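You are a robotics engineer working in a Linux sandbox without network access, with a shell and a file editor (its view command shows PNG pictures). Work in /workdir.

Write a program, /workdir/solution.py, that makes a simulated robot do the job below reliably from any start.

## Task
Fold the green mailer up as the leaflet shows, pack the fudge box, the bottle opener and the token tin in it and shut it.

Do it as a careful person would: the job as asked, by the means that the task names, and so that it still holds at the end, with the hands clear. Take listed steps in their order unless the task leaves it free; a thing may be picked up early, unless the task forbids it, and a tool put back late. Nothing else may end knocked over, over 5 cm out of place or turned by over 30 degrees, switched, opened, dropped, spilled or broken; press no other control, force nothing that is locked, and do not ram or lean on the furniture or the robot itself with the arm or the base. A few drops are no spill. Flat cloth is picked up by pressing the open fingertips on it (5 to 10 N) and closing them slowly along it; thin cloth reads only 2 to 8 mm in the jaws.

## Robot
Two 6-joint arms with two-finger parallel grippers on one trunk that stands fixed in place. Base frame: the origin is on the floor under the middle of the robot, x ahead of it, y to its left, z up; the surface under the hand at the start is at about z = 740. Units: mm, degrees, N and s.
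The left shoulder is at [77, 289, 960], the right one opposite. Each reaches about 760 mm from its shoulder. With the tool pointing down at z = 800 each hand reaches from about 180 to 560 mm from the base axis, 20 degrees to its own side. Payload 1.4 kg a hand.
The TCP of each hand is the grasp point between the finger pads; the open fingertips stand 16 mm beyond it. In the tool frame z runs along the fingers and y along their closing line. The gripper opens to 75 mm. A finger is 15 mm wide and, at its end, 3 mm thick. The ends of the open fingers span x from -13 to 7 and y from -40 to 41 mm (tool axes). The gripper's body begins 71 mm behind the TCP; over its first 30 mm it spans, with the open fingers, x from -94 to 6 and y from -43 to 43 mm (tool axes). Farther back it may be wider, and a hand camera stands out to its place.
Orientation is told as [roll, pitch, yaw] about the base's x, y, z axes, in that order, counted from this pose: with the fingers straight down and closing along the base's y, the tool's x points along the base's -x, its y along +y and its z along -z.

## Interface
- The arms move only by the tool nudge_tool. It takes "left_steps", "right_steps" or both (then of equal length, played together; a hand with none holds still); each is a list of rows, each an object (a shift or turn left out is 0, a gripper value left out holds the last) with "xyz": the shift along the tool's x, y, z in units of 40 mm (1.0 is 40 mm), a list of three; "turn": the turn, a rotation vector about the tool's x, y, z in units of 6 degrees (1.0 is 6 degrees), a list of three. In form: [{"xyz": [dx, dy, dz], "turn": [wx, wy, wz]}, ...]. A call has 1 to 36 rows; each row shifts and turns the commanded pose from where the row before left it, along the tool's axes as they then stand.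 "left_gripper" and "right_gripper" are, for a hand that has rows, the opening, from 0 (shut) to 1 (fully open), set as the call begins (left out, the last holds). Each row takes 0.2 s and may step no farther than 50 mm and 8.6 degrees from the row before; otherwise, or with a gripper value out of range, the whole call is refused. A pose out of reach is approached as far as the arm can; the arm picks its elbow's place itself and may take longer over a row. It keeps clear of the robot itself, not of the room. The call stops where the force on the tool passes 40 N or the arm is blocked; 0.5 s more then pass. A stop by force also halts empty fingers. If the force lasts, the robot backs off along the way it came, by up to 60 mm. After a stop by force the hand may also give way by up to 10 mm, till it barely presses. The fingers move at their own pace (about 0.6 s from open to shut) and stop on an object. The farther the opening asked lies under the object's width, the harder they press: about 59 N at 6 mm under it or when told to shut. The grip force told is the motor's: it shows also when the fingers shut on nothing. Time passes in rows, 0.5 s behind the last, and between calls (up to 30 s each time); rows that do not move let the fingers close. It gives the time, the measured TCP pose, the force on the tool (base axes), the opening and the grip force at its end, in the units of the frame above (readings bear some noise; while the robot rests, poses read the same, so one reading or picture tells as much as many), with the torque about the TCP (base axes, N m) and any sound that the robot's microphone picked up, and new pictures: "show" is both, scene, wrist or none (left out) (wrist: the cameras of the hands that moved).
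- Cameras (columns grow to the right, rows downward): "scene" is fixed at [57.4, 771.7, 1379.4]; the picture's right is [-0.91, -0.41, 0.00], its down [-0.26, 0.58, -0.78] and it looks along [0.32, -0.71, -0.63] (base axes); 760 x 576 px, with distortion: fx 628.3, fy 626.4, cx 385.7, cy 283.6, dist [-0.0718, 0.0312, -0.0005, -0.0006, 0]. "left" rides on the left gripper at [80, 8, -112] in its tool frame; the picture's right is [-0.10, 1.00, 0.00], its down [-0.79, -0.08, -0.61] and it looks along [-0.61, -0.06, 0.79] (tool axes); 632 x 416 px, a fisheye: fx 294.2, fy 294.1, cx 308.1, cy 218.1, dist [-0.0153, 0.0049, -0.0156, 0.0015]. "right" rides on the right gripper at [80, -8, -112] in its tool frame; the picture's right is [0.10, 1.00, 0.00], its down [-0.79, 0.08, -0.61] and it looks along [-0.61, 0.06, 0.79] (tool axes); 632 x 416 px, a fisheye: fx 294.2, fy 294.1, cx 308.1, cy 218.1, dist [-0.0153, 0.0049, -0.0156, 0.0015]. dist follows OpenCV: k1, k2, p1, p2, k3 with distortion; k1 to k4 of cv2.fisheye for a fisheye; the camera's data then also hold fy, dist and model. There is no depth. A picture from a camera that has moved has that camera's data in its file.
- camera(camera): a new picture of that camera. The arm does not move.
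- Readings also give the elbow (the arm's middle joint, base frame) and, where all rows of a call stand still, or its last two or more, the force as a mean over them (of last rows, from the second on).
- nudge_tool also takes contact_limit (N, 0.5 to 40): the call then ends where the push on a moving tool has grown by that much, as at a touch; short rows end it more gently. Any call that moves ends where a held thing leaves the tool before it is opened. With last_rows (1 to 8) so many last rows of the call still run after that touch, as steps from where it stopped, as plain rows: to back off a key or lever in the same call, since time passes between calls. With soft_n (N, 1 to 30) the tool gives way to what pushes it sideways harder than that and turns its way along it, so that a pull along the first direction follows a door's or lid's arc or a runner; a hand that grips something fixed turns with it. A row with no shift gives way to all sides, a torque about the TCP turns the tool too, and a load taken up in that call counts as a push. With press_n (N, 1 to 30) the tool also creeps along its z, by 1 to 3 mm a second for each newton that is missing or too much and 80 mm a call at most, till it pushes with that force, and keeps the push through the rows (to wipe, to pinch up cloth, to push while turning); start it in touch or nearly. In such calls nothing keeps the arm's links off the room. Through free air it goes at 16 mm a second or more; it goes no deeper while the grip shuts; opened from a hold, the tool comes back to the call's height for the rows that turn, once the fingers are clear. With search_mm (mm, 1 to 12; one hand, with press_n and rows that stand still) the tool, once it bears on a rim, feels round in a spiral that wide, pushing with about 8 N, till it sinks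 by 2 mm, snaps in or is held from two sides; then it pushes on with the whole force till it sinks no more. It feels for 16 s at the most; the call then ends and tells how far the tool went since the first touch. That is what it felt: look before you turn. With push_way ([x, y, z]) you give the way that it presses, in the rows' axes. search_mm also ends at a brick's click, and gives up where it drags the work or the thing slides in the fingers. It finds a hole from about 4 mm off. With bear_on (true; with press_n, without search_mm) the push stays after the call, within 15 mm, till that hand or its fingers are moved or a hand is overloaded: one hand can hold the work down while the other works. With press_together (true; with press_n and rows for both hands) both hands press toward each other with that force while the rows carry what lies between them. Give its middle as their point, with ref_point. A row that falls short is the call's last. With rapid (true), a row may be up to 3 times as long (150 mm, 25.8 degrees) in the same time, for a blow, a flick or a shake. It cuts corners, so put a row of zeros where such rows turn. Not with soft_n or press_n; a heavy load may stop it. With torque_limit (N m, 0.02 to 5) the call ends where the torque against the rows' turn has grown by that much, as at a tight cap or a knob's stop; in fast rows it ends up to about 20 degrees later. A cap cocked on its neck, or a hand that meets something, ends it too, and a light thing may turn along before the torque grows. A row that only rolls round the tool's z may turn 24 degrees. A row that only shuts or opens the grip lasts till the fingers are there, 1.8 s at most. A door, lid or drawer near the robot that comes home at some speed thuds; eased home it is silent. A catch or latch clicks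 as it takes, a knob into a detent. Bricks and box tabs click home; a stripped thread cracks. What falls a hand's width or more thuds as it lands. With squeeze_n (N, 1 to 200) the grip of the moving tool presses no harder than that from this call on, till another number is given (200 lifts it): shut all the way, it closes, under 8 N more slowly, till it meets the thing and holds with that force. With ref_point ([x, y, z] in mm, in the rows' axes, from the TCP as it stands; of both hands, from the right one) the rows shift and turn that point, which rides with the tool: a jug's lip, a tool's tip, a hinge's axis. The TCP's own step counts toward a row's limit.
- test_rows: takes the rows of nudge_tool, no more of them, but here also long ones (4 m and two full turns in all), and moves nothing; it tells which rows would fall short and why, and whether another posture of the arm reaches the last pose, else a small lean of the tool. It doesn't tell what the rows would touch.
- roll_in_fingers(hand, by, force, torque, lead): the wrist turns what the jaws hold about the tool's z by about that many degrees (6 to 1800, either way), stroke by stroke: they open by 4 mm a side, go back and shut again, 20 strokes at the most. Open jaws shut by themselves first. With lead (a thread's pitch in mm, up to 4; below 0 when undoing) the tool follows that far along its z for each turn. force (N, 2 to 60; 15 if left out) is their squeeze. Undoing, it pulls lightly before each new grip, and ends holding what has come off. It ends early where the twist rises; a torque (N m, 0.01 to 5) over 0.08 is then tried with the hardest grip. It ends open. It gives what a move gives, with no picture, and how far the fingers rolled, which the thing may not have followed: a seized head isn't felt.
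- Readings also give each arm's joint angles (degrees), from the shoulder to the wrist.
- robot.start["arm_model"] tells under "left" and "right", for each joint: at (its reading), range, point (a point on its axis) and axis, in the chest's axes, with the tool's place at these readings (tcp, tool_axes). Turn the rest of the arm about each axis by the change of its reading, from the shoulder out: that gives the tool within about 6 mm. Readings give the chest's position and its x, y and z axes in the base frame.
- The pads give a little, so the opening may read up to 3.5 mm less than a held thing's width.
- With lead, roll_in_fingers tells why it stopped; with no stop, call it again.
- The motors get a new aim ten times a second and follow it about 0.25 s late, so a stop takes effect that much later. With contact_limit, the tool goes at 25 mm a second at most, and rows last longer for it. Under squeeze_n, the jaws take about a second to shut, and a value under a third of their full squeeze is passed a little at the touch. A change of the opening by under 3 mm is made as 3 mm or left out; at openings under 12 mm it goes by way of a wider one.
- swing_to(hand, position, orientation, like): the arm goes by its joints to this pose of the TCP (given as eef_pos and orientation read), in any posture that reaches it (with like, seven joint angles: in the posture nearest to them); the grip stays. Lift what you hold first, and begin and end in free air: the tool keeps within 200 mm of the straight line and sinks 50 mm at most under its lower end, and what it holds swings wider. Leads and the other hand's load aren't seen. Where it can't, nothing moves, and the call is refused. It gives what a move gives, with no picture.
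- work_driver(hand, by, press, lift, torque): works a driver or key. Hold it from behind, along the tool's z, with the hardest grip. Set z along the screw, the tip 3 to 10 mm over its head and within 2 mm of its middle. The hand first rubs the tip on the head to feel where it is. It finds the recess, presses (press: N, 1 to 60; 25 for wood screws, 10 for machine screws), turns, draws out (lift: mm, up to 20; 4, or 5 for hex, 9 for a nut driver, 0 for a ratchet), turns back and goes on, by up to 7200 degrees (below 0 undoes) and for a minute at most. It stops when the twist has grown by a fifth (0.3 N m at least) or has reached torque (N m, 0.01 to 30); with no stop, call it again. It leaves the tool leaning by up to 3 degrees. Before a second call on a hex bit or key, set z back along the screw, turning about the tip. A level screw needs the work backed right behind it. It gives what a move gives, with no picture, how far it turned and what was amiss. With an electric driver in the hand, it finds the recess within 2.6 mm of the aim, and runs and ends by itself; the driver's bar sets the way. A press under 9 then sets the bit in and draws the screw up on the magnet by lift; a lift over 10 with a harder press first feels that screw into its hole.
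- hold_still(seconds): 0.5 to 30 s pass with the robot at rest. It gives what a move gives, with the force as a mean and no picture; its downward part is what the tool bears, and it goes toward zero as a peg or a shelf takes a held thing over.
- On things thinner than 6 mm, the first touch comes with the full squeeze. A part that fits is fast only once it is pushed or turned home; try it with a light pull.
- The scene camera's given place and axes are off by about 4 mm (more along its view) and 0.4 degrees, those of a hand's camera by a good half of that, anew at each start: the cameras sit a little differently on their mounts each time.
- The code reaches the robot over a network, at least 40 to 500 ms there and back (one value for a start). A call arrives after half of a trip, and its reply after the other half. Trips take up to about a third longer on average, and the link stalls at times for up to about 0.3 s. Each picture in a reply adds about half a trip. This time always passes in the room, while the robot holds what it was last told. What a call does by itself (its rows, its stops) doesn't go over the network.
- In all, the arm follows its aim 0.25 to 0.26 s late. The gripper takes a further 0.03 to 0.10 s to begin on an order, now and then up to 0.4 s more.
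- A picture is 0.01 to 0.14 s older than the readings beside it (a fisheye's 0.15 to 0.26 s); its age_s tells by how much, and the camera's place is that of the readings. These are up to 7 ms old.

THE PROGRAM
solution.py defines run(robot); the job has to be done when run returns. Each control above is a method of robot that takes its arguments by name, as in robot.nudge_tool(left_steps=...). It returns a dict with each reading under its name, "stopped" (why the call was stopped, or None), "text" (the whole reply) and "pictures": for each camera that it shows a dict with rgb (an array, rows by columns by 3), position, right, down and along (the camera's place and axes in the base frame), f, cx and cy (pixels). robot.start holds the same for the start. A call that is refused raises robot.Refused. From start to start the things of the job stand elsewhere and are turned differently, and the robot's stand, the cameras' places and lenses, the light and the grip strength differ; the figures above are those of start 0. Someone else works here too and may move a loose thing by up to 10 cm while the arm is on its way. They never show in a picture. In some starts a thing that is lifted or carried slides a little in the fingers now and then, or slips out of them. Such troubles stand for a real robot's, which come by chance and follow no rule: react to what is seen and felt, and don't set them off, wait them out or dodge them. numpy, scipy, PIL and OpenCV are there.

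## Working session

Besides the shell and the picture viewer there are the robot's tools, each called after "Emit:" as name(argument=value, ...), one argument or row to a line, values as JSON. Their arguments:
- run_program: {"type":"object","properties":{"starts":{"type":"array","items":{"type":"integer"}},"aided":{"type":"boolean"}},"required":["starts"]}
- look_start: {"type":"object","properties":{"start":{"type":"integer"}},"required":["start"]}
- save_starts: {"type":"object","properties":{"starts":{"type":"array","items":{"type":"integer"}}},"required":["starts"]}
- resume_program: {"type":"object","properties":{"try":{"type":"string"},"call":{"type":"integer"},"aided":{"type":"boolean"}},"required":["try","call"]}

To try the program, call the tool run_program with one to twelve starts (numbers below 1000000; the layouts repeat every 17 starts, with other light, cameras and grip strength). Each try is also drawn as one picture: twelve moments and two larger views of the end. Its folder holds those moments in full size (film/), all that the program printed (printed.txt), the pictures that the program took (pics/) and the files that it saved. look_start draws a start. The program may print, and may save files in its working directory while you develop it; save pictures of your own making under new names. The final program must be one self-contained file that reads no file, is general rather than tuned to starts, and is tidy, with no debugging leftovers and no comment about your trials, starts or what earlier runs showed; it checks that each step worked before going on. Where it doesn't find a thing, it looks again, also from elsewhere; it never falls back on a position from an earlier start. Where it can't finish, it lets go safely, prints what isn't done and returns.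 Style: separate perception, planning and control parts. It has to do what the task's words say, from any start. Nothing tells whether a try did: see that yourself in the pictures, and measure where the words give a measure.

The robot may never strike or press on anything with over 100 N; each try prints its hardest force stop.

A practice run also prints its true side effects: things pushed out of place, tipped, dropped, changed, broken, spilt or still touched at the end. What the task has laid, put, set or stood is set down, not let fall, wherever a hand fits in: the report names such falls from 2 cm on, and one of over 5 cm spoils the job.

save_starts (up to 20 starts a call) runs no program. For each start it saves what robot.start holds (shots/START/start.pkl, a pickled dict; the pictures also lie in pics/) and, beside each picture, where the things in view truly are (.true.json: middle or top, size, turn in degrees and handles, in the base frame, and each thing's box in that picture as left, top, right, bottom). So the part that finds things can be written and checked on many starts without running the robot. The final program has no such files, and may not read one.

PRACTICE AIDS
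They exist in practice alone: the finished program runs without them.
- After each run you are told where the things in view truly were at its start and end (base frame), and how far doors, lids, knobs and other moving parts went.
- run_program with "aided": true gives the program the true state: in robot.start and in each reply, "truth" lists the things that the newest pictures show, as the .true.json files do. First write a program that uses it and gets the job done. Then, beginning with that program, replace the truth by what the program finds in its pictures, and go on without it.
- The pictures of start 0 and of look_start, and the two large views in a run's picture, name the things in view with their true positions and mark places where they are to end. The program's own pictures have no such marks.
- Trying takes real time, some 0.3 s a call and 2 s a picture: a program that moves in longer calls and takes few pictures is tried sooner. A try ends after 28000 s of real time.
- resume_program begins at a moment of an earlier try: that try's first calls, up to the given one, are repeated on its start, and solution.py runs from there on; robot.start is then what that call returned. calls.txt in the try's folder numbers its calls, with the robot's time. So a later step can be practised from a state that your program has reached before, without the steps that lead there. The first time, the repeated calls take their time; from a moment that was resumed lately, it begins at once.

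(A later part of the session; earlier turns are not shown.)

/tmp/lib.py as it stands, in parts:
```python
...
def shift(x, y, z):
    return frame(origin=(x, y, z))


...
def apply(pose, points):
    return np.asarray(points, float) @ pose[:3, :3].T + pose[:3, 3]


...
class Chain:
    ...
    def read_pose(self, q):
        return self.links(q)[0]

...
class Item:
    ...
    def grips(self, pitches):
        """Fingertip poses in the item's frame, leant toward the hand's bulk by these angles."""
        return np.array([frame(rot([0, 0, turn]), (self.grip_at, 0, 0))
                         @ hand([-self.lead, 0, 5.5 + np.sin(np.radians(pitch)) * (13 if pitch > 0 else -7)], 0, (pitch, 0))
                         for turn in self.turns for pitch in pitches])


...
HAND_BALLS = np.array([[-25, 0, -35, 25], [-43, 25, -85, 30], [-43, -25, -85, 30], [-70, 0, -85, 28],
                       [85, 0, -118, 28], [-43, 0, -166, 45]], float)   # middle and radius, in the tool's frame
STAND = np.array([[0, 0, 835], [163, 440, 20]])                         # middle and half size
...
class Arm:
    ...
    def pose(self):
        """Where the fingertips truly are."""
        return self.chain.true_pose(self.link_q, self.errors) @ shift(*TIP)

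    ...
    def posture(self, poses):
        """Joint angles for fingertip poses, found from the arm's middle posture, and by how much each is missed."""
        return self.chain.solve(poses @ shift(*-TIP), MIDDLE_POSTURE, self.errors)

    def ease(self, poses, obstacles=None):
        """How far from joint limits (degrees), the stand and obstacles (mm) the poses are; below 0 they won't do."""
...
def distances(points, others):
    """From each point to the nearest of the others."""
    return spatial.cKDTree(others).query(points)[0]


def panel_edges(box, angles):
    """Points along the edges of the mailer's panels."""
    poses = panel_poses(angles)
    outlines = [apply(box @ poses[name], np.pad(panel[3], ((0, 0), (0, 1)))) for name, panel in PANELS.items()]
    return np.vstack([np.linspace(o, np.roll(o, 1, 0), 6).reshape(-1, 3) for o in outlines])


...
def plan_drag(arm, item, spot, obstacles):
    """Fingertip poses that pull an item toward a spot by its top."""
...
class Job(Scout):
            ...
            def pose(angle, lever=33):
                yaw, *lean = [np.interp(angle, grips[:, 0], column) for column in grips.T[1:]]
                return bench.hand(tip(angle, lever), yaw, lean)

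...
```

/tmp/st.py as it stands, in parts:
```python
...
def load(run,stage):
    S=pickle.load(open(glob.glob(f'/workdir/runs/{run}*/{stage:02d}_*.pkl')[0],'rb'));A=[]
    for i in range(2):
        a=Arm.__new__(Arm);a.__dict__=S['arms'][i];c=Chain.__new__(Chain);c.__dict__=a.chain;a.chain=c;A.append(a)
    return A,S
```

```bash
cd /workdir && ./sg 053_start90 17 99 "M,lid,tuck flap" | grep -v "steer.*w 0 F" | cut -c1-170 | head -40; grep -n "STOP" -B4 runs/053_start90/log.txt | cut -c1-180 | head -40; ./sg 053_start87 17 99 "M,lid,tuck flap" | tail -14 | cut -c1-170
```

```text
== 17 tuck the lid in 893.6
905.1 at start [9.5 -107.1 81.4] lag [-0.4 1.7 3.6] w 0 F [6 11] Lw=88.5 M=[428 -5 741 -90 0] Rw=88.5 lid=67.9 tuck=29.7
916.7 held M=[435 -1 741 -92 0] lid=47.1 tuck=93.5
918.7 released [9.2 -108.4 123.4] lag [-0.2 -1.6 1.7] w 0 F [5 9] Lw=88.1 Rw=88.1 lid=51.4 tuck=53.4
921.7 SEEN [435.8 9.5] -91.8 lid:49 tuck:36
   ERR [1.6 7.6 0.6] {'tuck': [36 53] 'Li': [90 86] 'Ri': [92 86]}
927.4 at face [-3.5 -49.3 150.6] lag [1 1.2 4.4] w 47.6 F [2 8] 
928.3 steer [ 0.3 -0.1  0.6] [-4.6 -47.1 139.2] lag [2.1 -0.9 5] w 47.6 F [4 8] lid=52.4 tuck=61.2
929.5 steer [ 0.6 -0.   1. ] [-5.3 -42 125.6] lag [2.8 0.7 3.3] w 47.8 F [5 9] Lw=88.2 Rw=88.2 lid=53.9 tuck=80.0
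930.6 steer [0.8 0.1 1.3] [-4.2 -36.9 117.3] lag [1.8 1.4 2.7] w 47.8 F [8 5] M=[437 -1 741 -91 0] lid=55.4 tuck=89.7
931.8 steer [ 1.  -0.   1.1] [-4.2 -27.7 112.3] lag [2 -1.2 -2] w 47.8 F [9 5] M=[438 -1 741 -91 0] lid=55.7 tuck=102.7
932.8 steer [1.2 0.  1.3] [-3.3 -27.1 98.9] lag [1.3 0.4 1.5] w 47.8 F [9 3] Lw=88.3 M=[440 -2 741 -92 0] lid=61 tuck=104.3
933.8 steer [ 1.2 -0.1  0.5] [-2.1 -27.7 94.6] lag [0.1 -0.8 -5.9] w 48.1 F [11 2] lid=61.3 tuck=103.5
934.8 steer [ 1.2 -0.4 -1. ] [-1.4 -26.6 94] lag [-0.5 -3.2 -12.9] w 48.4 F [13 4] lid=61.6 tuck=104.1
936.2 steer [ 0.1 -1.3 -0.9] [0.7 -25.3 90.1] lag [1 -10.7 -7.5] w 56.3 F [8 10] Rw=88.3 lid=61.9 tuck=101.0
937.6 steer [ 0.  -3.  -1.9] [1.8 -24.9 92] lag [-0.9 -13.9 -8.3] w 56.5 F [9 6] lid=62.6 tuck=96.7
939 steer [ 0.  -2.7 -0.5] [0.4 -43.3 70.2] lag [-0.1 1.9 11.2] w 59.2 F [6 12] Lw=88.9 lid=85.1 tuck=55.9
940.2 steer [-0.1 -2.8 -0. ] [0.7 -42.8 72.5] lag [-0.8 -0.3 4.2] w 59.2 F [7 6] lid=85.4 tuck=52.9
941.2 steer [-0.3 -2.9 -0.3] [1 -42.7 72.5] lag [-1.4 -1 -2.1] w 59.2 F [12 5] lid=86 tuck=48.7
refused it found no way there; nothing moved
TROUBLE a hand fell short of its pose
refused it found no way there; nothing moved
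while backing off: a hand fell short of its pose
while backing off: a hand fell short of its pose
953.1 SEEN [429.2 1.7] -92.8 lid:76 tuck:50
   ERR [2 0.7 0.6] {'Li': [90 86] 'Ri': [92 86]}
964.8 at start [10.5 -102.2 40.6] lag [-1.5 0.2 1.3] w 0 F [6 9] Lw=88.7 M=[428 -2 741 -93 0] Rw=88.7 lid=76.4 tuck=49.6
976.6 held M=[426 1 741 -94 0] tuck=96.3
978.4 released [8.9 -107.7 125.8] lag [0.1 -2.3 -0.8] w 0 F [6 3] tuck=59.4
981.4 SEEN [426.8 7.4] -94.2 lid:47 tuck:68
   ERR [1.6 3.5 0.3] {'tuck': [68 59] 'Li': [90 86] 'Ri': [92 86]}
987 at face [-1.6 -46.5 148.8] lag [-0.9 2.1 2] w 48.4 F [2 10] 
988 steer [0.1 0.  0.4] [-3.3 -43 136.8] lag [0.8 0.3 3.5] w 48.4 F [5 8] M=[425 1 741 -94 0] lid=50 tuck=73.4
989 steer [ 0.2 -0.1  0.6] [-3.5 -40.4 127.7] lag [1 -0.8 1.2] w 48.4 F [5 7] Lw=88.1 Rw=88.1 lid=51.6 tuck=84.1
990 steer [ 0.5 -0.1  0.8] [-4.9 -35 118.2] lag [2.5 -0.4 1.8] w 48.4 F [9 9] M=[425 2 741 -95 0] lid=53.4 tuck=96.2
991.2 steer [ 0.9 -0.3  0.8] [-5.5 -27.3 110.5] lag [3.4 -1.6 -0.2] w 48.4 F [8 11] M=[427 3 741 -96 0] lid=53.6 tuck=107.1
992.2 steer [ 1.3 -0.2  1.2] [-5.3 -27.6 97] lag [3.3 0.8 3.4] w 48.4 F [8 5] Lw=88.3 Rw=88.3 lid=59.7 tuck=109.5
993.7 steer [ 1.5 -0.1  1.4] [-3.6 -29 86.3] lag [1.7 0.5 2.4] w 48.4 F [5 9] Lw=88.4 M=[428 3 741 -95 0] Rw=88.4 lid=66.2 tuck=107.7
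995.2 steer [ 1.6 -0.3  1.4] [-2.4 -28.8 81.6] lag [0.5 -1 -0.5] w 48.1 F [6 6] Lw=88.5 Rw=88.5 lid=69.8 tuck=108.2
996.6 steer [ 0.2 -0.5  0.5] [0.1 -31.8 78.8] lag [1.6 -4.2 3.8] w 58 F [5 2] Lw=88.6 Rw=88.6 lid=70.9 tuck=102.8
71-approach token tin 0.88 [-1.0, 5.0, 0.0, 0.0, 0.0, 0.0]
72-   item err token tin [4.5, 4.5, -66.6] z 748.0 tilt 0
73-153.2 at item [-1.1, -2.1, 14.2] lag [-1.2, 0.1, -5.0] w 74.8 F [3, 2] M=[438.0, 137.0, 741.0, -97.0, 0]
74-155.8 gripped [-0.7, -2.2, 13.0] lag [-1.6, 0.2, -3.8] w 51.6 F [3, 6] M=[438.0, 137.0, 741.0, -97.0, 0]
75:STOP stopped in row 2 (right hand): the force on the tool passed its limit at 40 N (the readings are from after the stop); the commanded pose is now the measured one []
--
81-spot [-210.0, 30.0, 2.6]
82-spot [120.0, -60.0, 2.6]
83-182.6 slid [-2.7 -0.2  0. ] [451.5, 330.1, 743.1] lag [-18.0, -1.3, -0.5] w 0.0 F [15, 14] M=[439.0, 119.0, 742.0, -88.0, 0]
84-182.6 slid [-0.4 -0.5  0. ] [397.2, -7.4, 744.6] lag [-2.5, -3.6, -2.0] w 0.0 F [15, 14] M=[439.0, 119.0, 742.0, -88.0, 0]
85:STOP stopped in row 4 (left hand): the force on the tool passed its limit at 40 N (the readings are from after the stop); the commanded pose is now the measured one []
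--
496-940.2 steer [-0.1 -2.8 -0. ] [0.7, -42.8, 72.5] lag [-0.8, -0.3, 4.2] w 59.2 F [7, 6] L back ear=89.5 L front ear=89.5 L inner=85.8 L lid wing=88.9 L outer=89.6 L top=93.6 M=[4
497-940.2 steer [ 1.2 -1.2  0.1] [-11.5, 66.4, 41.7] lag [1.5, -1.4, 0.3] w 0.0 F [7, 6] L back ear=89.5 L front ear=89.5 L inner=85.8 L lid wing=88.9 L outer=89.6 L top=93.6 M=[44
498-941.2 steer [-0.3 -2.9 -0.3] [1.0, -42.7, 72.5] lag [-1.4, -1.0, -2.1] w 59.2 F [12, 5] L back ear=89.5 L front ear=89.5 L inner=85.8 L lid wing=88.9 L outer=89.6 L top=93.6 M=
499-941.2 steer [ 1.4 -1.3  0.2] [-11.6, 66.4, 41.6] lag [1.7, -1.4, 0.4] w 0.0 F [12, 5] L back ear=89.5 L front ear=89.5 L inner=85.8 L lid wing=88.9 L outer=89.6 L top=93.6 M=[4
500:STOP None ['left hand out of reach, approached as far as the arm can: row 1 (row 1: the arm would meet the other arm; short by 3.0 mm and 1.0 degrees)']
501-refused it found no way there; nothing moved
502-TROUBLE a hand fell short of its pose
503:STOP None ['left hand out of reach, approached as far as the arm can: row 1 (row 1: the arm would meet the other arm; short by 6.0 mm and 1.0 degrees)']
504-refused it found no way there; nothing moved
505-while backing off: a hand fell short of its pose
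506:STOP None ['right hand out of reach, approached as far as the arm can: row 4 (row 4: the arm would meet the other arm; short by 12.0 mm and 1.0 degrees)']
1084.3 steer [ 0.8 -1.5  2.1] [-1.5 -40.3 71.4] lag [1.4 -2.8 5.3] w 58.5 F [6 4] Lw=88.9 Rw=88.9 lid=87.1 tuck=92.4
1084.3 steer [ 0.3 -0.2  0.5] [-10.9 65.8 42.7] lag [0.9 -0.8 -0.7] w 0 F [6 4] 
1085.5 steer [ 0.9 -1.8  2.6] [-1.3 -41.4 66.5] lag [0.9 -2.3 3.9] w 58.5 F [7 2] Lw=89 Rw=89 lid=91.5 tuck=88.1
1085.5 steer [ 0.4 -0.3  0.4] [-10.9 66 42.9] lag [0.9 -1 -0.9] w 0 F [7 2] 
1093.7 SEEN [434.1 5] -93.3 lid:82 tuck:89
   ERR [-0.1 0.5 -0.5] {'Lt': [90 94] 'Li': [90 86] 'Rt': [90 94] 'Ri': [90 86] 'Rw': [96 89]}
== 18 shut the lid 1093.7
1100 shutting [-1.3 -38.5 76.8] lag [1.3 6.5 8.2] w 0 F [1 3] lid=91.4
1101.3 shutting [-3.1 -41 64.2] lag [3.1 9 7.8] w 0 F [10 2] lid=91.5
1102.3 shutting [-2.8 -41.5 63.1] lag [2.8 9.5 0.9] w 0 F [14 3] 
1108 held 
1115.2 SEEN [434.2 5] -93.3 lid:91
   ERR [0 0.6 -0.6] {'Lt': [90 94] 'Li': [90 86] 'Rt': [90 93] 'Ri': [90 86] 'Rw': [96 89]}
== 99 end 1115.2
```

```bash
cd /workdir; cat hull.py; cat src/b_kin.py
```

```text
import numpy as np
def box(x,y,z,st=7):
    g=np.stack(np.meshgrid(*[np.linspace(a,b,max(2,int((b-a)/st)+1)) for a,b in(x,y,z)],indexing='ij'),-1)
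    m=np.ones(g.shape[:3],bool);m[1:-1,1:-1,1:-1]=False;return g[m]
def ball(c,r,n=60):
    i=np.arange(n)+.5;p=np.arccos(1-2*i/n);t=np.pi*(1+5**.5)*i
    return np.array(c)+r*np.c_[np.cos(t)*np.sin(p),np.sin(t)*np.sin(p),np.cos(p)]
def hull(w,side=1):
    """points in the tool frame, names"""
    P={}
    f=[]
    for z in np.arange(16,-72,-5.):
        x0=np.interp(-z,[-16,10,35,55,71],[-13,-27,-52,-88,-90]);t=np.interp(-z,[-16,44,71],[3,22,22])
        for s in(-1,1):
            for x in np.linspace(x0,7,max(2,int((7-x0)/7))):
                f+=[[x,s*w/2,z],[x,s*min(w/2+t,max(43,w/2+3)),z]]
    f=np.array(f);P['tip']=f[f[:,2]>-15];P['finger']=f[f[:,2]<=-15]
    P['body']=box((-94,6),(-43,43),(-101,-71))
    P['motor']=np.array([[-43+33*np.cos(a),33*np.sin(a),z] for a in np.arange(0,6.28,.25) for z in np.arange(-101,-200,-8)])
    P['cam']=np.vstack([ball((88,8*side,-120),24),box((-10,80),(-6,6),(-135,-120))])
    return P


# ======================================================================
# Arm kinematics, and the model of how the true hand differs from its reading
# ======================================================================

JOINTS = [0, 1, 3, 4, 5, 6]
STIFFNESS = np.radians([80, 80, 80, 40, 10, 10])           # N m per degree
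FRICTION_LAG = np.array([0.3, 1.25, 0.9, 0.7, 0.7, 0.55])  # degrees
BACKLASH = 0.14
MIDDLE_POSTURE = np.array([0.0, 40, 90, 50, 90, 0])
# joint zeros (6), base shift and turn (6), tool shift and turn (6), sag of joints 2 to 5 (4)
ERROR_SPREAD = np.array([1, 1, 1, 4, 1, 1, 15, 15, 8, 1, 1.5, 1, 2, 2, 2, .3, .3, .3, .05, .08, .3, .5])
ERROR_MEAN = np.concatenate([np.zeros(18), [0.03, 0.03, 0.5, 0.8]])


class Chain:
    """Forward and inverse kinematics of one arm; all methods take batches."""

    def __init__(self, model, chest):
        self.at = np.array(model["at"])[JOINTS]
        self.limits = np.array(model["range"])[JOINTS]
        self.points = np.array(model["point"])[JOINTS] + chest
        self.axes = unit(np.array(model["axis"])[JOINTS])
        axes = Rotation.from_matrix(np.array(model["tool_axes"]).T).as_matrix()
        self.tool = frame(axes, np.array(model["tcp"]) + chest)

    def links(self, q):
        """The tool's pose, and a point and the axis of each joint."""
        turns = rot((q - self.at)[..., None] * self.axes)
        moves = frame(turns, self.points - (turns @ self.points[..., None])[..., 0])
        pose, points, axes = frame(origin=np.zeros(q.shape[:-1] + (3,))), [], []
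        for i in range(6):
            points.append(pose[..., :3, :3] @ self.points[i] + pose[..., :3, 3])
            axes.append(pose[..., :3, :3] @ self.axes[i])
            pose = pose @ moves[..., i, :, :]
        return pose @ self.tool, np.stack(points, -2), np.stack(axes, -2)

    def read_pose(self, q):
        return self.links(q)[0]

    def jacobian(self, q, tool_point=(0, 0, 0)):
        """Shift (mm) and turn (degrees) per degree of each joint."""
        pose, points, axes = self.links(q)
        at = pose[..., :3, :3] @ np.asarray(tool_point, float) + pose[..., :3, 3]
        return np.swapaxes(np.concatenate([np.radians(np.cross(axes, at[..., None, :] - points)), axes], -1), -1, -2)

    def weight_torque(self, q):
        pose, points, axes = self.links(q)
        hand = pose[..., :3, :3] @ np.array([-43.0, 0, -110]) + pose[..., :3, 3]
        masses = [(points[..., 1:3, :].mean(-2), 1.3, 1), (points[..., 2:4, :].mean(-2), 1.0, 2),
                  (points[..., 4, :], 0.4, 3), (hand, 1.0, 5)]
        return sum((np.cross(c[..., None, :] - points, [0, 0, -9.81e-3 * kg]) * axes).sum(-1) * (np.arange(6) <= last)
                   for c, kg, last in masses)

    def true_pose(self, q, errors):
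        sag = self.weight_torque(q) * np.insert(errors[..., 18:22], [0, 4], 0, -1)
        base = frame(origin=errors[..., 6:9]) @ turn_about(self.points[0], errors[..., 9:12])
        return base @ self.read_pose(q + errors[..., :6] + sag) @ frame(rot(errors[..., 15:18]), errors[..., 12:15])

    def solve(self, poses, q, errors=None):
        """Joint angles for the poses (true ones, given errors), and by how much each is missed; the place counts most."""
        q = np.broadcast_to(q, poses.shape[:-2] + (6,)).copy()
        scale = np.repeat([1, 0.6], 3)
        low, high = self.limits[:, 0] + 2, self.limits[:, 1] - 2
        for _ in range(40):
            miss = gap(poses, self.read_pose(q) if errors is None else self.true_pose(q, errors)) * scale
            if np.abs(miss).max() < 0.01:
                break
            j = self.jacobian(q) * scale[:, None]
            pull = miss[..., None, :] @ j
            j = j * ~((q[..., None, :] <= low) & (pull < 0) | (q[..., None, :] >= high) & (pull > 0))
            jt = np.swapaxes(j, -1, -2)
            step = np.linalg.solve(jt @ j + 0.002 * np.eye(6), jt @ miss[..., None])[..., 0]
            step /= np.maximum(1, np.abs(step).max(-1, keepdims=True) / 25)
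            q = np.clip(q + step, low, high)
        return q, np.linalg.norm(miss, axis=-1)
```

```bash
cd /workdir && cat /tmp/st.py; cat > /tmp/t1.py <<'E'
import sys;sys.path.insert(0,'/tmp');sys.path.insert(0,'/workdir')
from st import *
job=load('053_start85','13');rig=job.rig;arm=rig.right;item=job.items[2];print(item.pose[:3,3],arm.errors.round(1))
np.set_printoptions(precision=0,suppress=True,linewidth=170)
ob=panel_edges(job.box,job.angles)
def comp(P):
    q,miss=arm.posture(P);lim=np.minimum(q-arm.chain.limits[:,0],arm.chain.limits[:,1]-q)
    tool=arm.chain.read_pose(q);balls=apply(tool,HAND_BALLS[:,:3]);st=np.linalg.norm(np.maximum(0,np.abs(balls-STAND[0])-STAND[1]),axis=-1)-HAND_BALLS[:,3]
    return f'lim j{lim.argmin()+1} {lim.min():.0f} stand b{st.argmin()} {st.min():.0f} miss {miss:.0f} room {(distances(balls,ob)-HAND_BALLS[:,3]).min():.0f} q {q}'
G=item.grips(np.arange(-32,33,8));P=item.pose@G;e=np.minimum(arm.ease(P,ob),arm.ease(shift(0,0,65)@P,ob))
for i in np.argsort(-e)[:8]: print(item.turns[i//9],np.arange(-32,33,8)[i%9],e[i].round(),comp(P[i]),'|',comp(shift(0,0,65)@P[i]))
w=plan_drag(arm,item,np.array([338.,-228]),ob);print(w[0].round(2)*[10,10,10,1],comp(w[0]),comp(shift(0,0,60)@w[0]));print(arm.chain.limits)
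E
python3 /tmp/t1.py; grep -n "STOP" -A3 runs/053_start85/log.txt | head -5 | cut -c1-250; grep -h "^SURVEY" runs/05*/log.txt | cut -c1-90
```

```text
import sys,pickle,glob;sys.path.insert(0,'/workdir');sys.path.insert(0,'/tmp')
from lib import *
np.set_printoptions(precision=1,suppress=True,linewidth=170)
def load(run,stage):
    S=pickle.load(open(glob.glob(f'/workdir/runs/{run}*/{stage:02d}_*.pkl')[0],'rb'));A=[]
    for i in range(2):
        a=Arm.__new__(Arm);a.__dict__=S['arms'][i];c=Chain.__new__(Chain);c.__dict__=a.chain;a.chain=c;A.append(a)
    return A,S
379:STOP stopped in row 17 (right hand): the arm was blocked (arm near the robot's body); the commanded pose is now the measured one []
380-TROUBLE stopped in row 17 (right hand): the arm was blocked (arm near the robot's body); the commanded pose is now the measured one
381-fit 0.05 [312, 329]
382-777.6 SEEN [418.0, 0.5] -88.5 front:80 cpu 0.6
--
SURVEY [438.3, 139.3] -97.46 gauge [-0.8, 5.8, -0.5] {'near': 248.0, 'far': 740.0, 'right'
SURVEY [319.7, -11.2] -110.39 gauge [-4.2, 3.0, -0.4] {'near': 192.0, 'far': 692.0, 'right
SURVEY [427.8, 98.5] -110.89 gauge [1.0, -1.2, 0.1] {'near': 248.0, 'far': 748.0, 'right':
SURVEY [339.0, 18.0] 34.54 gauge [-5.9, 0.7, 0.5] {'near': 144.0, 'far': 628.0, 'right': -
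SURVEY [471.3, 85.1] 176.14 gauge [-8.4, -4.1, 0.1] {'near': 240.0, 'far': 740.0, 'right':
SURVEY [370.7, -19.4] -122.68 gauge [8.8, -2.1, -0.7] {'near': 208.0, 'far': 684.0, 'right
SURVEY [424.6, 158.7] -70.66 gauge [-9.3, 1.7, -0.7] {'near': 240.0, 'far': 740.0, 'right'
SURVEY [348.5, 48.8] 64.48 gauge [-13.9, 3.1, -0.5] {'near': 136.0, 'far': 636.0, 'right':
SURVEY [425.6, 86.1] -88.99 gauge [-2.4, -1.0, 0.0] {'near': 240.0, 'far': 732.0, 'right':
SURVEY [506.3, 54.0] 108.59 gauge [9.8, -1.2, 0.6] {'near': 208.0, 'far': 692.0, 'right': 
SURVEY [284.9, 85.8] -83.53 gauge [-13.4, 1.4, 0.5] {'near': 136.0, 'far': 612.0, 'right':
SURVEY [382.3, -105.4] 25.96 gauge [-8.6, 2.8, -0.0] {'near': 136.0, 'far': 612.0, 'right'
SURVEY [348.6, 48.4] 64.47 gauge [-13.8, 2.7, -0.5] {'near': 136.0, 'far': 636.0, 'right':
SURVEY [470.9, 85.6] 176.23 gauge [-8.8, -4.4, 0.2] {'near': 232.0, 'far': 740.0, 'right':
SURVEY [370.9, -20.3] -122.82 gauge [9.1, -2.1, -0.8] {'near': 208.0, 'far': 684.0, 'right
SURVEY [438.3, 139.9] -97.43 gauge [-0.8, 6.2, -0.4] {'near': 248.0, 'far': 748.0, 'right'Traceback (most recent call last):
  File "/tmp/t1.py", line 3, in <module>
    job=load('053_start85','13');rig=job.rig;arm=rig.right;item=job.items[2];print(item.pose[:3,3],arm.errors.round(1))
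  File "/tmp/st.py", line 5, in load
    S=pickle.load(open(glob.glob(f'/workdir/runs/{run}*/{stage:02d}_*.pkl')[0],'rb'));A=[]
                                                        ^^^^^^^^^^^
ValueError: Unknown format code 'd' for object of type 'str'
```

```bash
cd /workdir && sed -i "s/^job=load.*/(L,arm),S=load('053_start85',13);item=things_to_pack()[2];item.pose=S['poses'][2];print(item.pose[:3,3],arm.errors.round(1))/; s/job.box,job.angles/S['job']['box'],S['job']['angles']/" /tmp/t1.py && python3 /tmp/t1.py; grep -n "robot's body" runs/*/log.txt | cut -c1-200 | grep -v 053_ | head
```

```text
[ 194. -226.  740.] [-0.   0.   0.4  4.5 -0.6 -2.1  7.2  1.8 -4.6 -0.3 -0.9 -0.  -0.3 -1.3 -1.   0.1 -0.3 -0.2  0.   0.   0.3  0.2]
320 32 -2.0 lim j3 38 stand b4 28 miss 0 room 151 q [ -3.  33. 137.  32.  71.  35.] | lim j3 39 stand b0 49 miss 0 room 166 q [ -3.  18. 136.  48.  71.  35.]
300 32 -2.0 lim j3 29 stand b2 28 miss 0 room 185 q [-12.  29. 146.  24.  67.  46.] | lim j3 31 stand b2 32 miss 0 room 194 q [-12.  12. 144.  43.  67.  46.]
340 32 -4.0 lim j3 44 stand b4 26 miss 0 room 119 q [  7.  36. 131.  39.  76.  25.] | lim j4 35 stand b0 56 miss 0 room 136 q [  6.  23. 129.  53.  76.  25.]
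0 32 -6.0 lim j4 45 stand b4 24 miss 0 room 93 q [ 16.  38. 126.  43.  82.  16.] | lim j4 31 stand b0 58 miss 0 room 112 q [ 16.  26. 124.  57.  82.  15.]
300 24 -6.0 lim j3 24 stand b2 24 miss 0 room 179 q [ -7.  21. 151.  19.  71.  52.] | lim j3 28 stand b2 34 miss 0 room 192 q [ -7.   4. 147.  40.  71.  52.]
20 32 -7.0 lim j4 43 stand b4 23 miss 0 room 74 q [ 25.  39. 123.  45.  87.   6.] | lim j4 30 stand b0 54 miss 0 room 90 q [ 25.  27. 122.  58.  87.   6.]
60 32 -7.0 lim j4 45 stand b4 23 miss 0 room 83 q [ 44.  38. 126.  43.  98. -12.] | lim j4 32 stand b1 29 miss 0 room 98 q [ 44.  25. 125.  56.  98. -12.]
40 32 -7.0 lim j4 43 stand b4 23 miss 0 room 64 q [ 35.  39. 124.  45.  93.  -3.] | lim j4 30 stand b0 45 miss 0 room 82 q [ 35.  27. 122.  58.  93.  -3.]
[[  -2.   -9.   -4.  195.]
 [  -9.    3.   -2. -221.]
 [   3.    3.   -9.  759.]
 [   0.    0.    0.    1.]] lim j3 43 stand b1 27 miss 0 room 86 q [ 37.  28. 132.  40.  86. -35.] lim j4 34 stand b0 35 miss 0 room 113 q [ 37.  17. 128.  54.  87. -35.]
[[-148.  173.]
 [ -88.  118.]
 [   2.  175.]
 [ -88.   88.]
 [   2.  178.]
 [-118.  118.]]
runs/018_start16/log.txt:2:STOP None ["left hand out of reach, approached as far as the arm can: row 18 (row 18: the arm would meet the robot's body; short by 4.0 mm and 0.0 degrees)"]
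runs/038_start16/log.txt:41:STOP None ["left hand out of reach, approached as far as the arm can: row 10 (row 10: the arm would meet the robot's body; short by 16.0 mm and 4.0 degrees)"]
runs/038_start16/log.txt:45:STOP None ["left hand out of reach, approached as far as the arm can: row 2 (row 2: the arm would meet the robot's body; short by 3.0 mm and 0.0 degrees)"]
runs/038_start16/log.txt:47:STOP None ["left hand out of reach, approached as far as the arm can: row 1 (row 1: the arm would meet the robot's body; short by 17.0 mm and 2.0 degrees)"]
runs/038_start16/log.txt:49:STOP None ["left hand out of reach, approached as far as the arm can: row 1 (row 1: the arm would meet the robot's body; short by 15.0 mm and 1.0 degrees)"]
runs/038_start16/log.txt:51:STOP None ["left hand out of reach, approached as far as the arm can: row 1 (row 1: the arm would meet the robot's body; short by 27.0 mm and 4.0 degrees)"]
runs/038_start16/log.txt:53:STOP None ["left hand out of reach, approached as far as the arm can: row 1 (row 1: the arm would meet the robot's body; short by 34.0 mm and 6.0 degrees)", "right hand out
runs/038_start16/log.txt:55:STOP None ["left hand out of reach, approached as far as the arm can: row 1 (row 1: the arm would meet the robot's body; short by 36.0 mm and 7.0 degrees)", "right hand out
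runs/038_start16/log.txt:57:STOP None ["left hand out of reach, approached as far as the arm can: row 1 (row 1: the arm would meet the robot's body; short by 38.0 mm and 7.0 degrees)", "right hand out
runs/038_start16/log.txt:59:STOP None ["left hand out of reach, approached as far as the arm can: row 1 (row 1: the arm would meet the robot's body; short by 10.0 mm and 2.0 degrees)"]
```

```bash
cd /workdir && python3 - <<'E'
import json,glob
for s in range(17):
    T={}
    for f in glob.glob(f'shots/{s}/**/*.true.json',recursive=True):
        j=json.load(open(f));j=j if isinstance(j,list) else j.get('things',j)
        for t in j: T[t['name']]=t
    print(s,[(n[:3],[int(v) for v in T[n]['centre'][:2]],int(T[n]['yaw'])) for n in('fudge box','bottle opener','token tin') if n in T])
E
cat dry.py | head -120
```

```text
0 [('fud', [244, 335], -111), ('bot', [499, -297], -38), ('tok', [206, -227], -25)]
1 [('fud', [593, 320], -144), ('bot', [352, -376], 141), ('tok', [316, -199], 134)]
2 [('fud', [513, 330], -172), ('bot', [519, -334], 176), ('tok', [366, -216], 48)]
3 [('fud', [423, 450], 77), ('bot', [504, -336], -177), ('tok', [307, -312], -152)]
4 [('fud', [374, 326], -40), ('bot', [487, -338], -63), ('tok', [236, -382], 33)]
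5 [('fud', [392, 455], -19), ('bot', [437, -274], -105), ('tok', [622, -96], 67)]
6 [('fud', [340, 460], -114), ('bot', [330, -302], 149), ('tok', [610, -87], -169)]
7 [('fud', [526, 233], -97), ('bot', [704, -279], 90), ('tok', [425, -353], -107)]
8 [('fud', [379, 346], -140), ('bot', [462, -395], -26), ('tok', [408, -217], -125)]
9 [('fud', [629, 309], -124), ('bot', [508, -359], 39), ('tok', [377, -327], -23)]
10 [('fud', [531, 264], 11), ('bot', [663, -306], -46), ('tok', [442, -341], -125)]
11 [('fud', [590, 409], -154), ('bot', [382, -332], -71), ('tok', [284, -234], -24)]
12 [('fud', [413, 294], -107), ('bot', [252, -273], -6), ('tok', [302, -360], -76)]
13 [('fud', [340, 485], 43), ('bot', [323, -199], 148), ('tok', [607, 9], -68)]
14 [('fud', [325, 502], 54), ('bot', [376, -274], -70), ('tok', [330, -409], -48)]
15 [('fud', [444, 465], -110), ('bot', [511, -310], -37), ('tok', [380, -174], -165)]
16 [('fud', [599, 433], 173), ('bot', [699, -274], -14), ('tok', [587, -212], 62)]
"""kinematic stand-in: checks syntax, reach and row limits of solution.py"""
import sys;sys.stderr=sys.stdout
import sys,os,pickle,runpy,numpy as np
D='/tmp/dry'+sys.argv[1];os.makedirs(D,exist_ok=True);os.chdir(D)
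G=runpy.run_path('/workdir/solution.py');g=G['run'].__globals__
from scipy.spatial.transform import Rotation
p0=np.array([[-3,0,5,12],[-25,0,-35,25],[-43,25,-85,30],[-43,-25,-85,30],[-70,0,-85,28],[-43,0,-130,32],[85,8,-118,25],[30,0,-118,20],[-43,0,-166,35]],float)
RAD=np.r_[p0[:,3],35,30,35,36,45,45];NM=['tip','fing','bodyA','bodyB','bodyC','motor','cam','boom','j5','j5m','j5n','j4','fore1','fore2','fore3']
def sph(a,q):
    P,pts,ax=a.chain.links(q);c=g['apply'](P,p0[:,:3]*[1,1 if a.name=='left' else -1,1])
    j4,el=pts[3],pts[2];w=c[8];out=ax[4]*np.sign(ax[4]@(pts[4]-w))
    return np.vstack([c,w+65*out,j4+50*out,j4,j4+.2*(el-j4),j4+.45*(el-j4),j4+.7*(el-j4)])
WARN=[]
sys.path.insert(0,'/workdir');from hull import hull,ball
def polydist(o,p):
    a=o[None];b=np.roll(o,-1,0)[None];p=p[:,None];t=np.clip(((p-a)*(b-a)).sum(-1)/((b-a)**2).sum(-1),0,1)
    d=np.linalg.norm(p-a-t[...,None]*(b-a),axis=-1).min(1)
    c=((a[...,1]>p[...,1])!=(b[...,1]>p[...,1]))&(p[...,0]<(b[...,0]-a[...,0])*(p[...,1]-a[...,1])/(b[...,1]-a[...,1]+1e-9)+a[...,0])
    return np.where(c.sum(1)%2,0,d)
import traceback
def where():
    F=[f for f in traceback.extract_stack() if 'solution' in f.filename][1:];c=lambda f:f.line.replace("self.","").replace("rig.","")
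    F=[f for f in F if f.name not in("go_to","move","send","sweep","press","grip","travel","nudge_tool","settle","steer","drive","come_down","lift")]
    return F[-1].name+':'+c(F[-1])[:48]
class Robot:
    class Refused(Exception): pass
    def __init__(s,n):
        s.start=pickle.load(open(f'/workdir/shots/{n}/start.pkl','rb'));s.r=dict(s.start);s.n=0
        s.a={h:g['Arm'](h,s.start) for h in('left','right')}
    def sync(s,rig):
        for a in rig.arms: s.a[a.name].aim=a.aim;s.a[a.name].q=a.q
    def nudge_tool(s,**k):
        s.n+=1;T={};Q={'left':[],'right':[]}
        for h,a in s.a.items():
            rows=k.get(h+'_steps',[]);assert len(rows)<=36;T[h]=[] if rows else [sph(a,a.q)]
            for row in rows:
                d=np.array(row.get('xyz',[0,0,0]))*40;w=np.array(row.get('turn',[0,0,0]))*6
                assert np.linalg.norm(d)<=50 and np.linalg.norm(w)<=8.6,(d,w)
                a.aim=a.aim@g['frame'](g['rot'](w),d);q=a.chain.solve(a.aim,a.q)[0];f=g['FRICTION_LAG'];a.q=np.clip(a.q,q-f,q+f);T[h].append(sph(a,a.q));Q[h].append(a.q)
            P=a.chain.read_pose(a.q);s.r[h+'_eef_pos']=P[:3,3];s.r[h+'_orientation']=Rotation.from_matrix(P[:3,:3]@g['DOWN']).as_euler('xyz',degrees=True)
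            s.r[h+'_joint angles']=np.insert(a.q,2,0)
            if h+'_gripper' in k:
                s.r[h+'_gripper_width']=75*k[h+'_gripper'];f=sys._getframe()
                while f and f.f_code.co_name!='take_up': f=f.f_back
                if f and k[h+'_gripper']==0: s.r[h+'_gripper_width']=f.f_locals['item'].grip_width
                if 'grip_card' in [x.name for x in traceback.extract_stack()]: s.r[h+'_gripper_width']=2.5
                if 'lock_tabs' in [x.name for x in traceback.extract_stack()] and k[h+'_gripper']==0: s.r[h+'_gripper_width']=9
                s.r['heard']='click'
        d=np.linalg.norm(np.array(T['left'])[:,:,None]-np.array(T['right'])[:,None],axis=-1)-RAD[:,None]-RAD
        if d.min()<22: i=np.unravel_index(d.argmin(),d.shape);WARN.append(f"{where()}: {d.min():.0f} {NM[i[1]]}-{NM[i[2]]}")
        for h in T:
            c=np.array(T[h])[...,:3];d=np.linalg.norm(np.maximum(0,np.maximum(c-[163,440,855],[-200,-440,815]-c)),axis=-1)-RAD
            if d.min()<22: WARN.append(f"{where()}: stand {d.min():.0f} {h} {NM[d.min(0).argmin()]}")
            J=g.get('JOB')
            if J and J.table and Q[h]:
                c=np.array(T[h])[...,:3];d=(LAY['table']['far']-c[...,0])*.87+(c[...,2]-740)*.5-RAD;d[np.abs(c[...,1]-50)>300]=99
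                if d.min()<15: WARN.append(f"{where()}: leaflet {d.min():.0f} {h} {NM[d.min(0).argmin()]}")
            if J and J.angles['back']>5 and Q[h]:
                a=s.a[h];H=hull(s.r[h+'_gripper_width'],1 if h=='left' else -1);PP=g['panel_poses'](J.angles)
                err=J.rig.left.errors if h=='left' else J.rig.right.errors
                qs=np.array(Q[h]);qs=np.vstack([qs,(qs[1:]+qs[:-1])/2]);TP=a.chain.true_pose(qs,err);best={}
                C={k:np.einsum('nij,pj->npi',TP[:,:3,:3],v)+TP[:,None,:3,3] for k,v in H.items()}
                off=TP[:,:3,3]-a.chain.read_pose(qs)[:,:3,3];S=np.array([sph(a,q) for q in qs])+off[:,None]
                for i in range(9,14): C[NM[i]]=S[:,i,None]+ball((0,0,0),RAD[i])
                for n in J.__dict__.get('avoid',('lid','tuck',('wing',1),('wing',-1))):
                    for kk,c in C.items():
                        if kk=='tip': continue
                        L=g['apply'](np.linalg.inv(J.box@PP[n]),c.reshape(-1,3));L=L[np.abs(L[:,2])<15]
                        if len(L):
                            d=np.hypot(L[:,2]-1.3,polydist(np.array(g['PANELS'][n][3]),L[:,:2])).min()
                            if d<10 and d<best.get(n,(99,))[0]: best[n]=(d,kk)
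                if best: WARN.append(f"{where()}: {h} "+' '.join(f'{n}:{k}={d:.0f}' for n,(d,k) in best.items()))
                z=min((c[...,2].min()-740,k) for k,c in C.items() if k!='tip')
                if z[0]<4: WARN.append(f"{where()}: {h} table {z[1]}={z[0]:.0f}")
        s.r['t']+=.7+.2*max(len(k.get(h+'_steps',[])) for h in s.a);return dict(s.r)
    def camera(s,camera):
        import cv2
        a=s.a[camera];pic=dict(s.start['pictures'][camera]);v=g['View'](pic);v.pose=a.chain.true_pose(a.q,g['ERROR_MEAN'])@a.mount;J=g['JOB'];ap=g['apply']
        im=np.empty(v.rgb.shape,np.uint8);im[:]=(120,103,90)
        def poly(P,o,z,c):
            p=g['outline_points'](o,8);cv2.fillPoly(im,[np.int32(v.project(ap(P,np.c_[p,np.full(len(p),z)]))[0]*8)],c,cv2.LINE_8,3)
        t=LAY['table'];poly(g['flat_pose'](0,0,0),[(t['near'],t['right']),(t['far'],t['right']),(t['far'],t['left']),(t['near'],t['left'])],0,(150,100,55))
        M=J.box if J.table else g['flat_pose'](*LAY['green mailer'])
        for k,P in g['panel_poses'](J.angles).items(): poly(M@P,g['PANELS'][k][3],2.6,(50,68,42))
        for it in J.items:
            P=g['flat_pose'](*LAY[it.name]) if it.pose is None else it.pose
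            for part in it.parts:
                for z in np.linspace(part.bottom,part.top,5): poly(P,part.outlines[0],z,{3:(190,152,99),4:(100,52,26),5:(90,30,22),6:(120,103,90)}[part.colours[0]])
        pic['rgb']=im;s.r['t']+=.5;return dict(s.r,pictures={camera:pic})
    def swing_to(s,hand,position,orientation):
        s.a[hand].aim=g['frame'](Rotation.from_euler('xyz',orientation,degrees=True).as_matrix()@g['DOWN'],position);return s.nudge_tool(**{hand+'_steps':[{}]})
    def hold_still(s,seconds): s.r['t']+=seconds;return dict(s.r)
    def test_rows(s,**k): return dict(s.r,text='ok')
r=Robot(int(sys.argv[1]) if len(sys.argv)>1 else 16)
LAY=pickle.load(open('/workdir/layouts.pkl','rb'))[int(sys.argv[1])]
g['DRY']=True;g['STIFFNESS']*=1000
g['run'](r);print('dry ok',r.n,'calls',round(r.r['t']),'s')
W={}
for w in dict.fromkeys(WARN): k,v=w.split(': ',1) if w.count(': ')==1 else w.rsplit(': ',1);W.setdefault(k,[]).append(v)
for k,v in W.items(): 'turn_square:move({arm: blend' in k or print(k,'=>',' | '.join(v)[:130])
```

View /workdir/runs/053_start85/film.png

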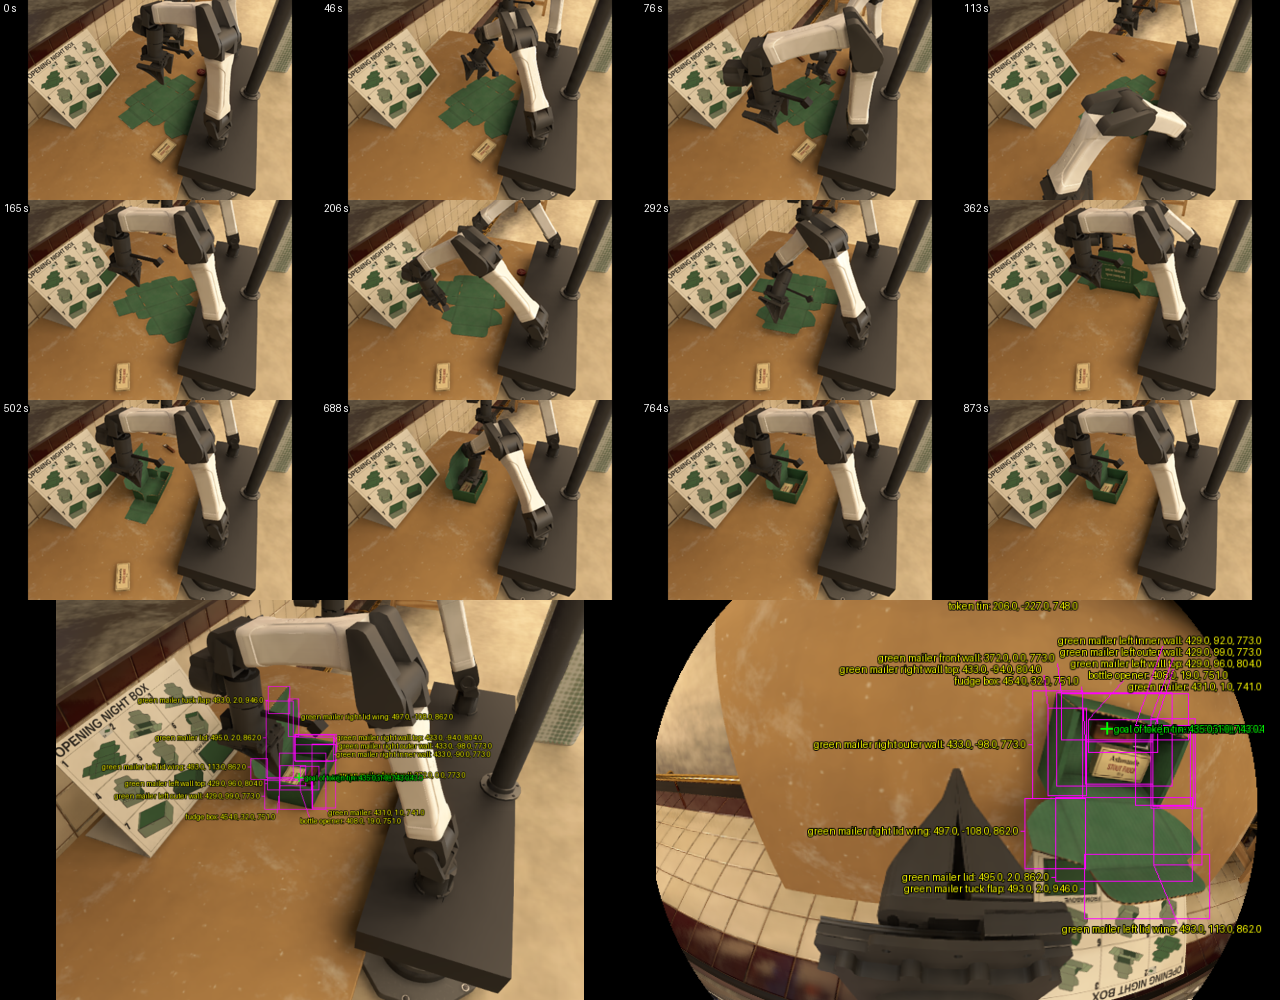

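```bash
cd /workdir && sed -n 50,80p runs/053_start90/log.txt | cut -c1-170; grep -h "at item" runs/05*/log.txt | cut -c1-80 | awk '{print $4,$5,$6,$7,$8,$9,$10}' | sort -t, -k3 -n | tail -12; grep -h "on item" runs/05*/log.txt | cut -c1-100
```

```text
   item err fudge box [-3.8, -0.4, 1.4] z 748.0 tilt 0
   item err bottle opener [4.6, 1.5, -0.6] z 748.0 tilt 0
   item err token tin [5.5, -0.5, -66.6] z 748.0 tilt 0
== 00 clear the space 94.9
aside fudge box [386.0, 492.0] True
approach fudge box 0.81 [0.0, 0.0, 0.0, 0.0, 0.0, 0.0]
   item err fudge box [-3.8, -0.4, 1.4] z 748.0 tilt 0
105.1 at item [-7.9, -0.8, 4.7] lag [-0.1, 0.8, 0.8] w 75.1 F [2, 2] M=[438.0, 137.0, 741.0, -97.0, 0]
107.9 gripped [-8.5, -1.9, 2.8] lag [0.5, 1.9, 2.7] w 47.6 F [4, 2] M=[438.0, 137.0, 741.0, -97.0, 0]
fit 0.0 [473, 417]
118.0 SEEN [437.1, 140.3] -97.2  cpu 0.2
   ERR [-1.1, 0.4, 0.2] {}
aside bottle opener [434.0, -420.0] True
approach bottle opener 0.75 [-0.8, -2.9, 0.0, 0.0, 0.0, 0.0]
   item err bottle opener [3.8, -1.3, -0.6] z 748.0 tilt 0
128.9 at item [-2.7, 0.4, 4.5] lag [-0.3, -0.4, 1.0] w 53.9 F [5, 2] M=[438.0, 137.0, 741.0, -97.0, 0]
131.7 gripped [-2.0, 0.1, 4.1] lag [-1.0, -0.1, 1.4] w 23.5 F [4, 3] M=[438.0, 137.0, 741.0, -97.0, 0]
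fit 0.0 [477, 434]
143.4 SEEN [437.4, 139.9] -97.5  cpu 0.1
   ERR [-0.9, 0.0, -0.0] {}
aside token tin [362.0, -384.0] True
approach token tin 0.88 [-1.0, 5.0, 0.0, 0.0, 0.0, 0.0]
   item err token tin [4.5, 4.5, -66.6] z 748.0 tilt 0
153.2 at item [-1.1, -2.1, 14.2] lag [-1.2, 0.1, -5.0] w 74.8 F [3, 2] M=[438.0, 137.0, 741.0, -97.0, 0]
155.8 gripped [-0.7, -2.2, 13.0] lag [-1.6, 0.2, -3.8] w 51.6 F [3, 6] M=[438.0, 137.0, 741.0, -97.0, 0]
STOP stopped in row 2 (right hand): the force on the tool passed its limit at 40 N (the readings are from after the stop); the commanded pose is now the measured one []
TROUBLE stopped in row 2 (right hand): the force on the tool passed its limit at 40 N (the readings are from after the stop); the commanded pose is now the measured one
fit 0.01 [482, 435]
173.2 SEEN [437.9, 140.1] -97.5  cpu 0.1
   ERR [-0.3, 0.2, -0.1] {}
== 01 turn the blank 173.2
[-7.3, -0.4, 7.8] lag [-0.7, 0.4, -2.3]
[-7.9, -0.5, 7.8] lag [-1.1, 0.5, -2.3]
[-5.7, -1.7, 8.3] lag [-2.3, 1.7, -2.8]
[-4.7, 1.9, 10.2] lag [-4.3, -1.9, -4.7]
[-12.3, 2.2, 11.7] lag [4.3, -2.2, 0.7]
[-6.0, -0.4, 12.2] lag [-2.0, 0.4, 0.2]
[-0.1, -2.0, 12.6] lag [-2.2, 0.1, -3.3]
[-3.7, -2.1, 12.8] lag [1.4, 0.2, -0.4]
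[-4.8, -0.2, 13.2] lag [-3.2, 0.2, -4.8]
[-1.1, 0.3, 13.3] lag [-1.8, -1.3, -5.0]
[-1.1, -2.1, 14.2] lag [-1.2, 0.1, -5.0]
[-8.8, 1.0, 18.0] lag [0.8, -1.0, -12.5]
```

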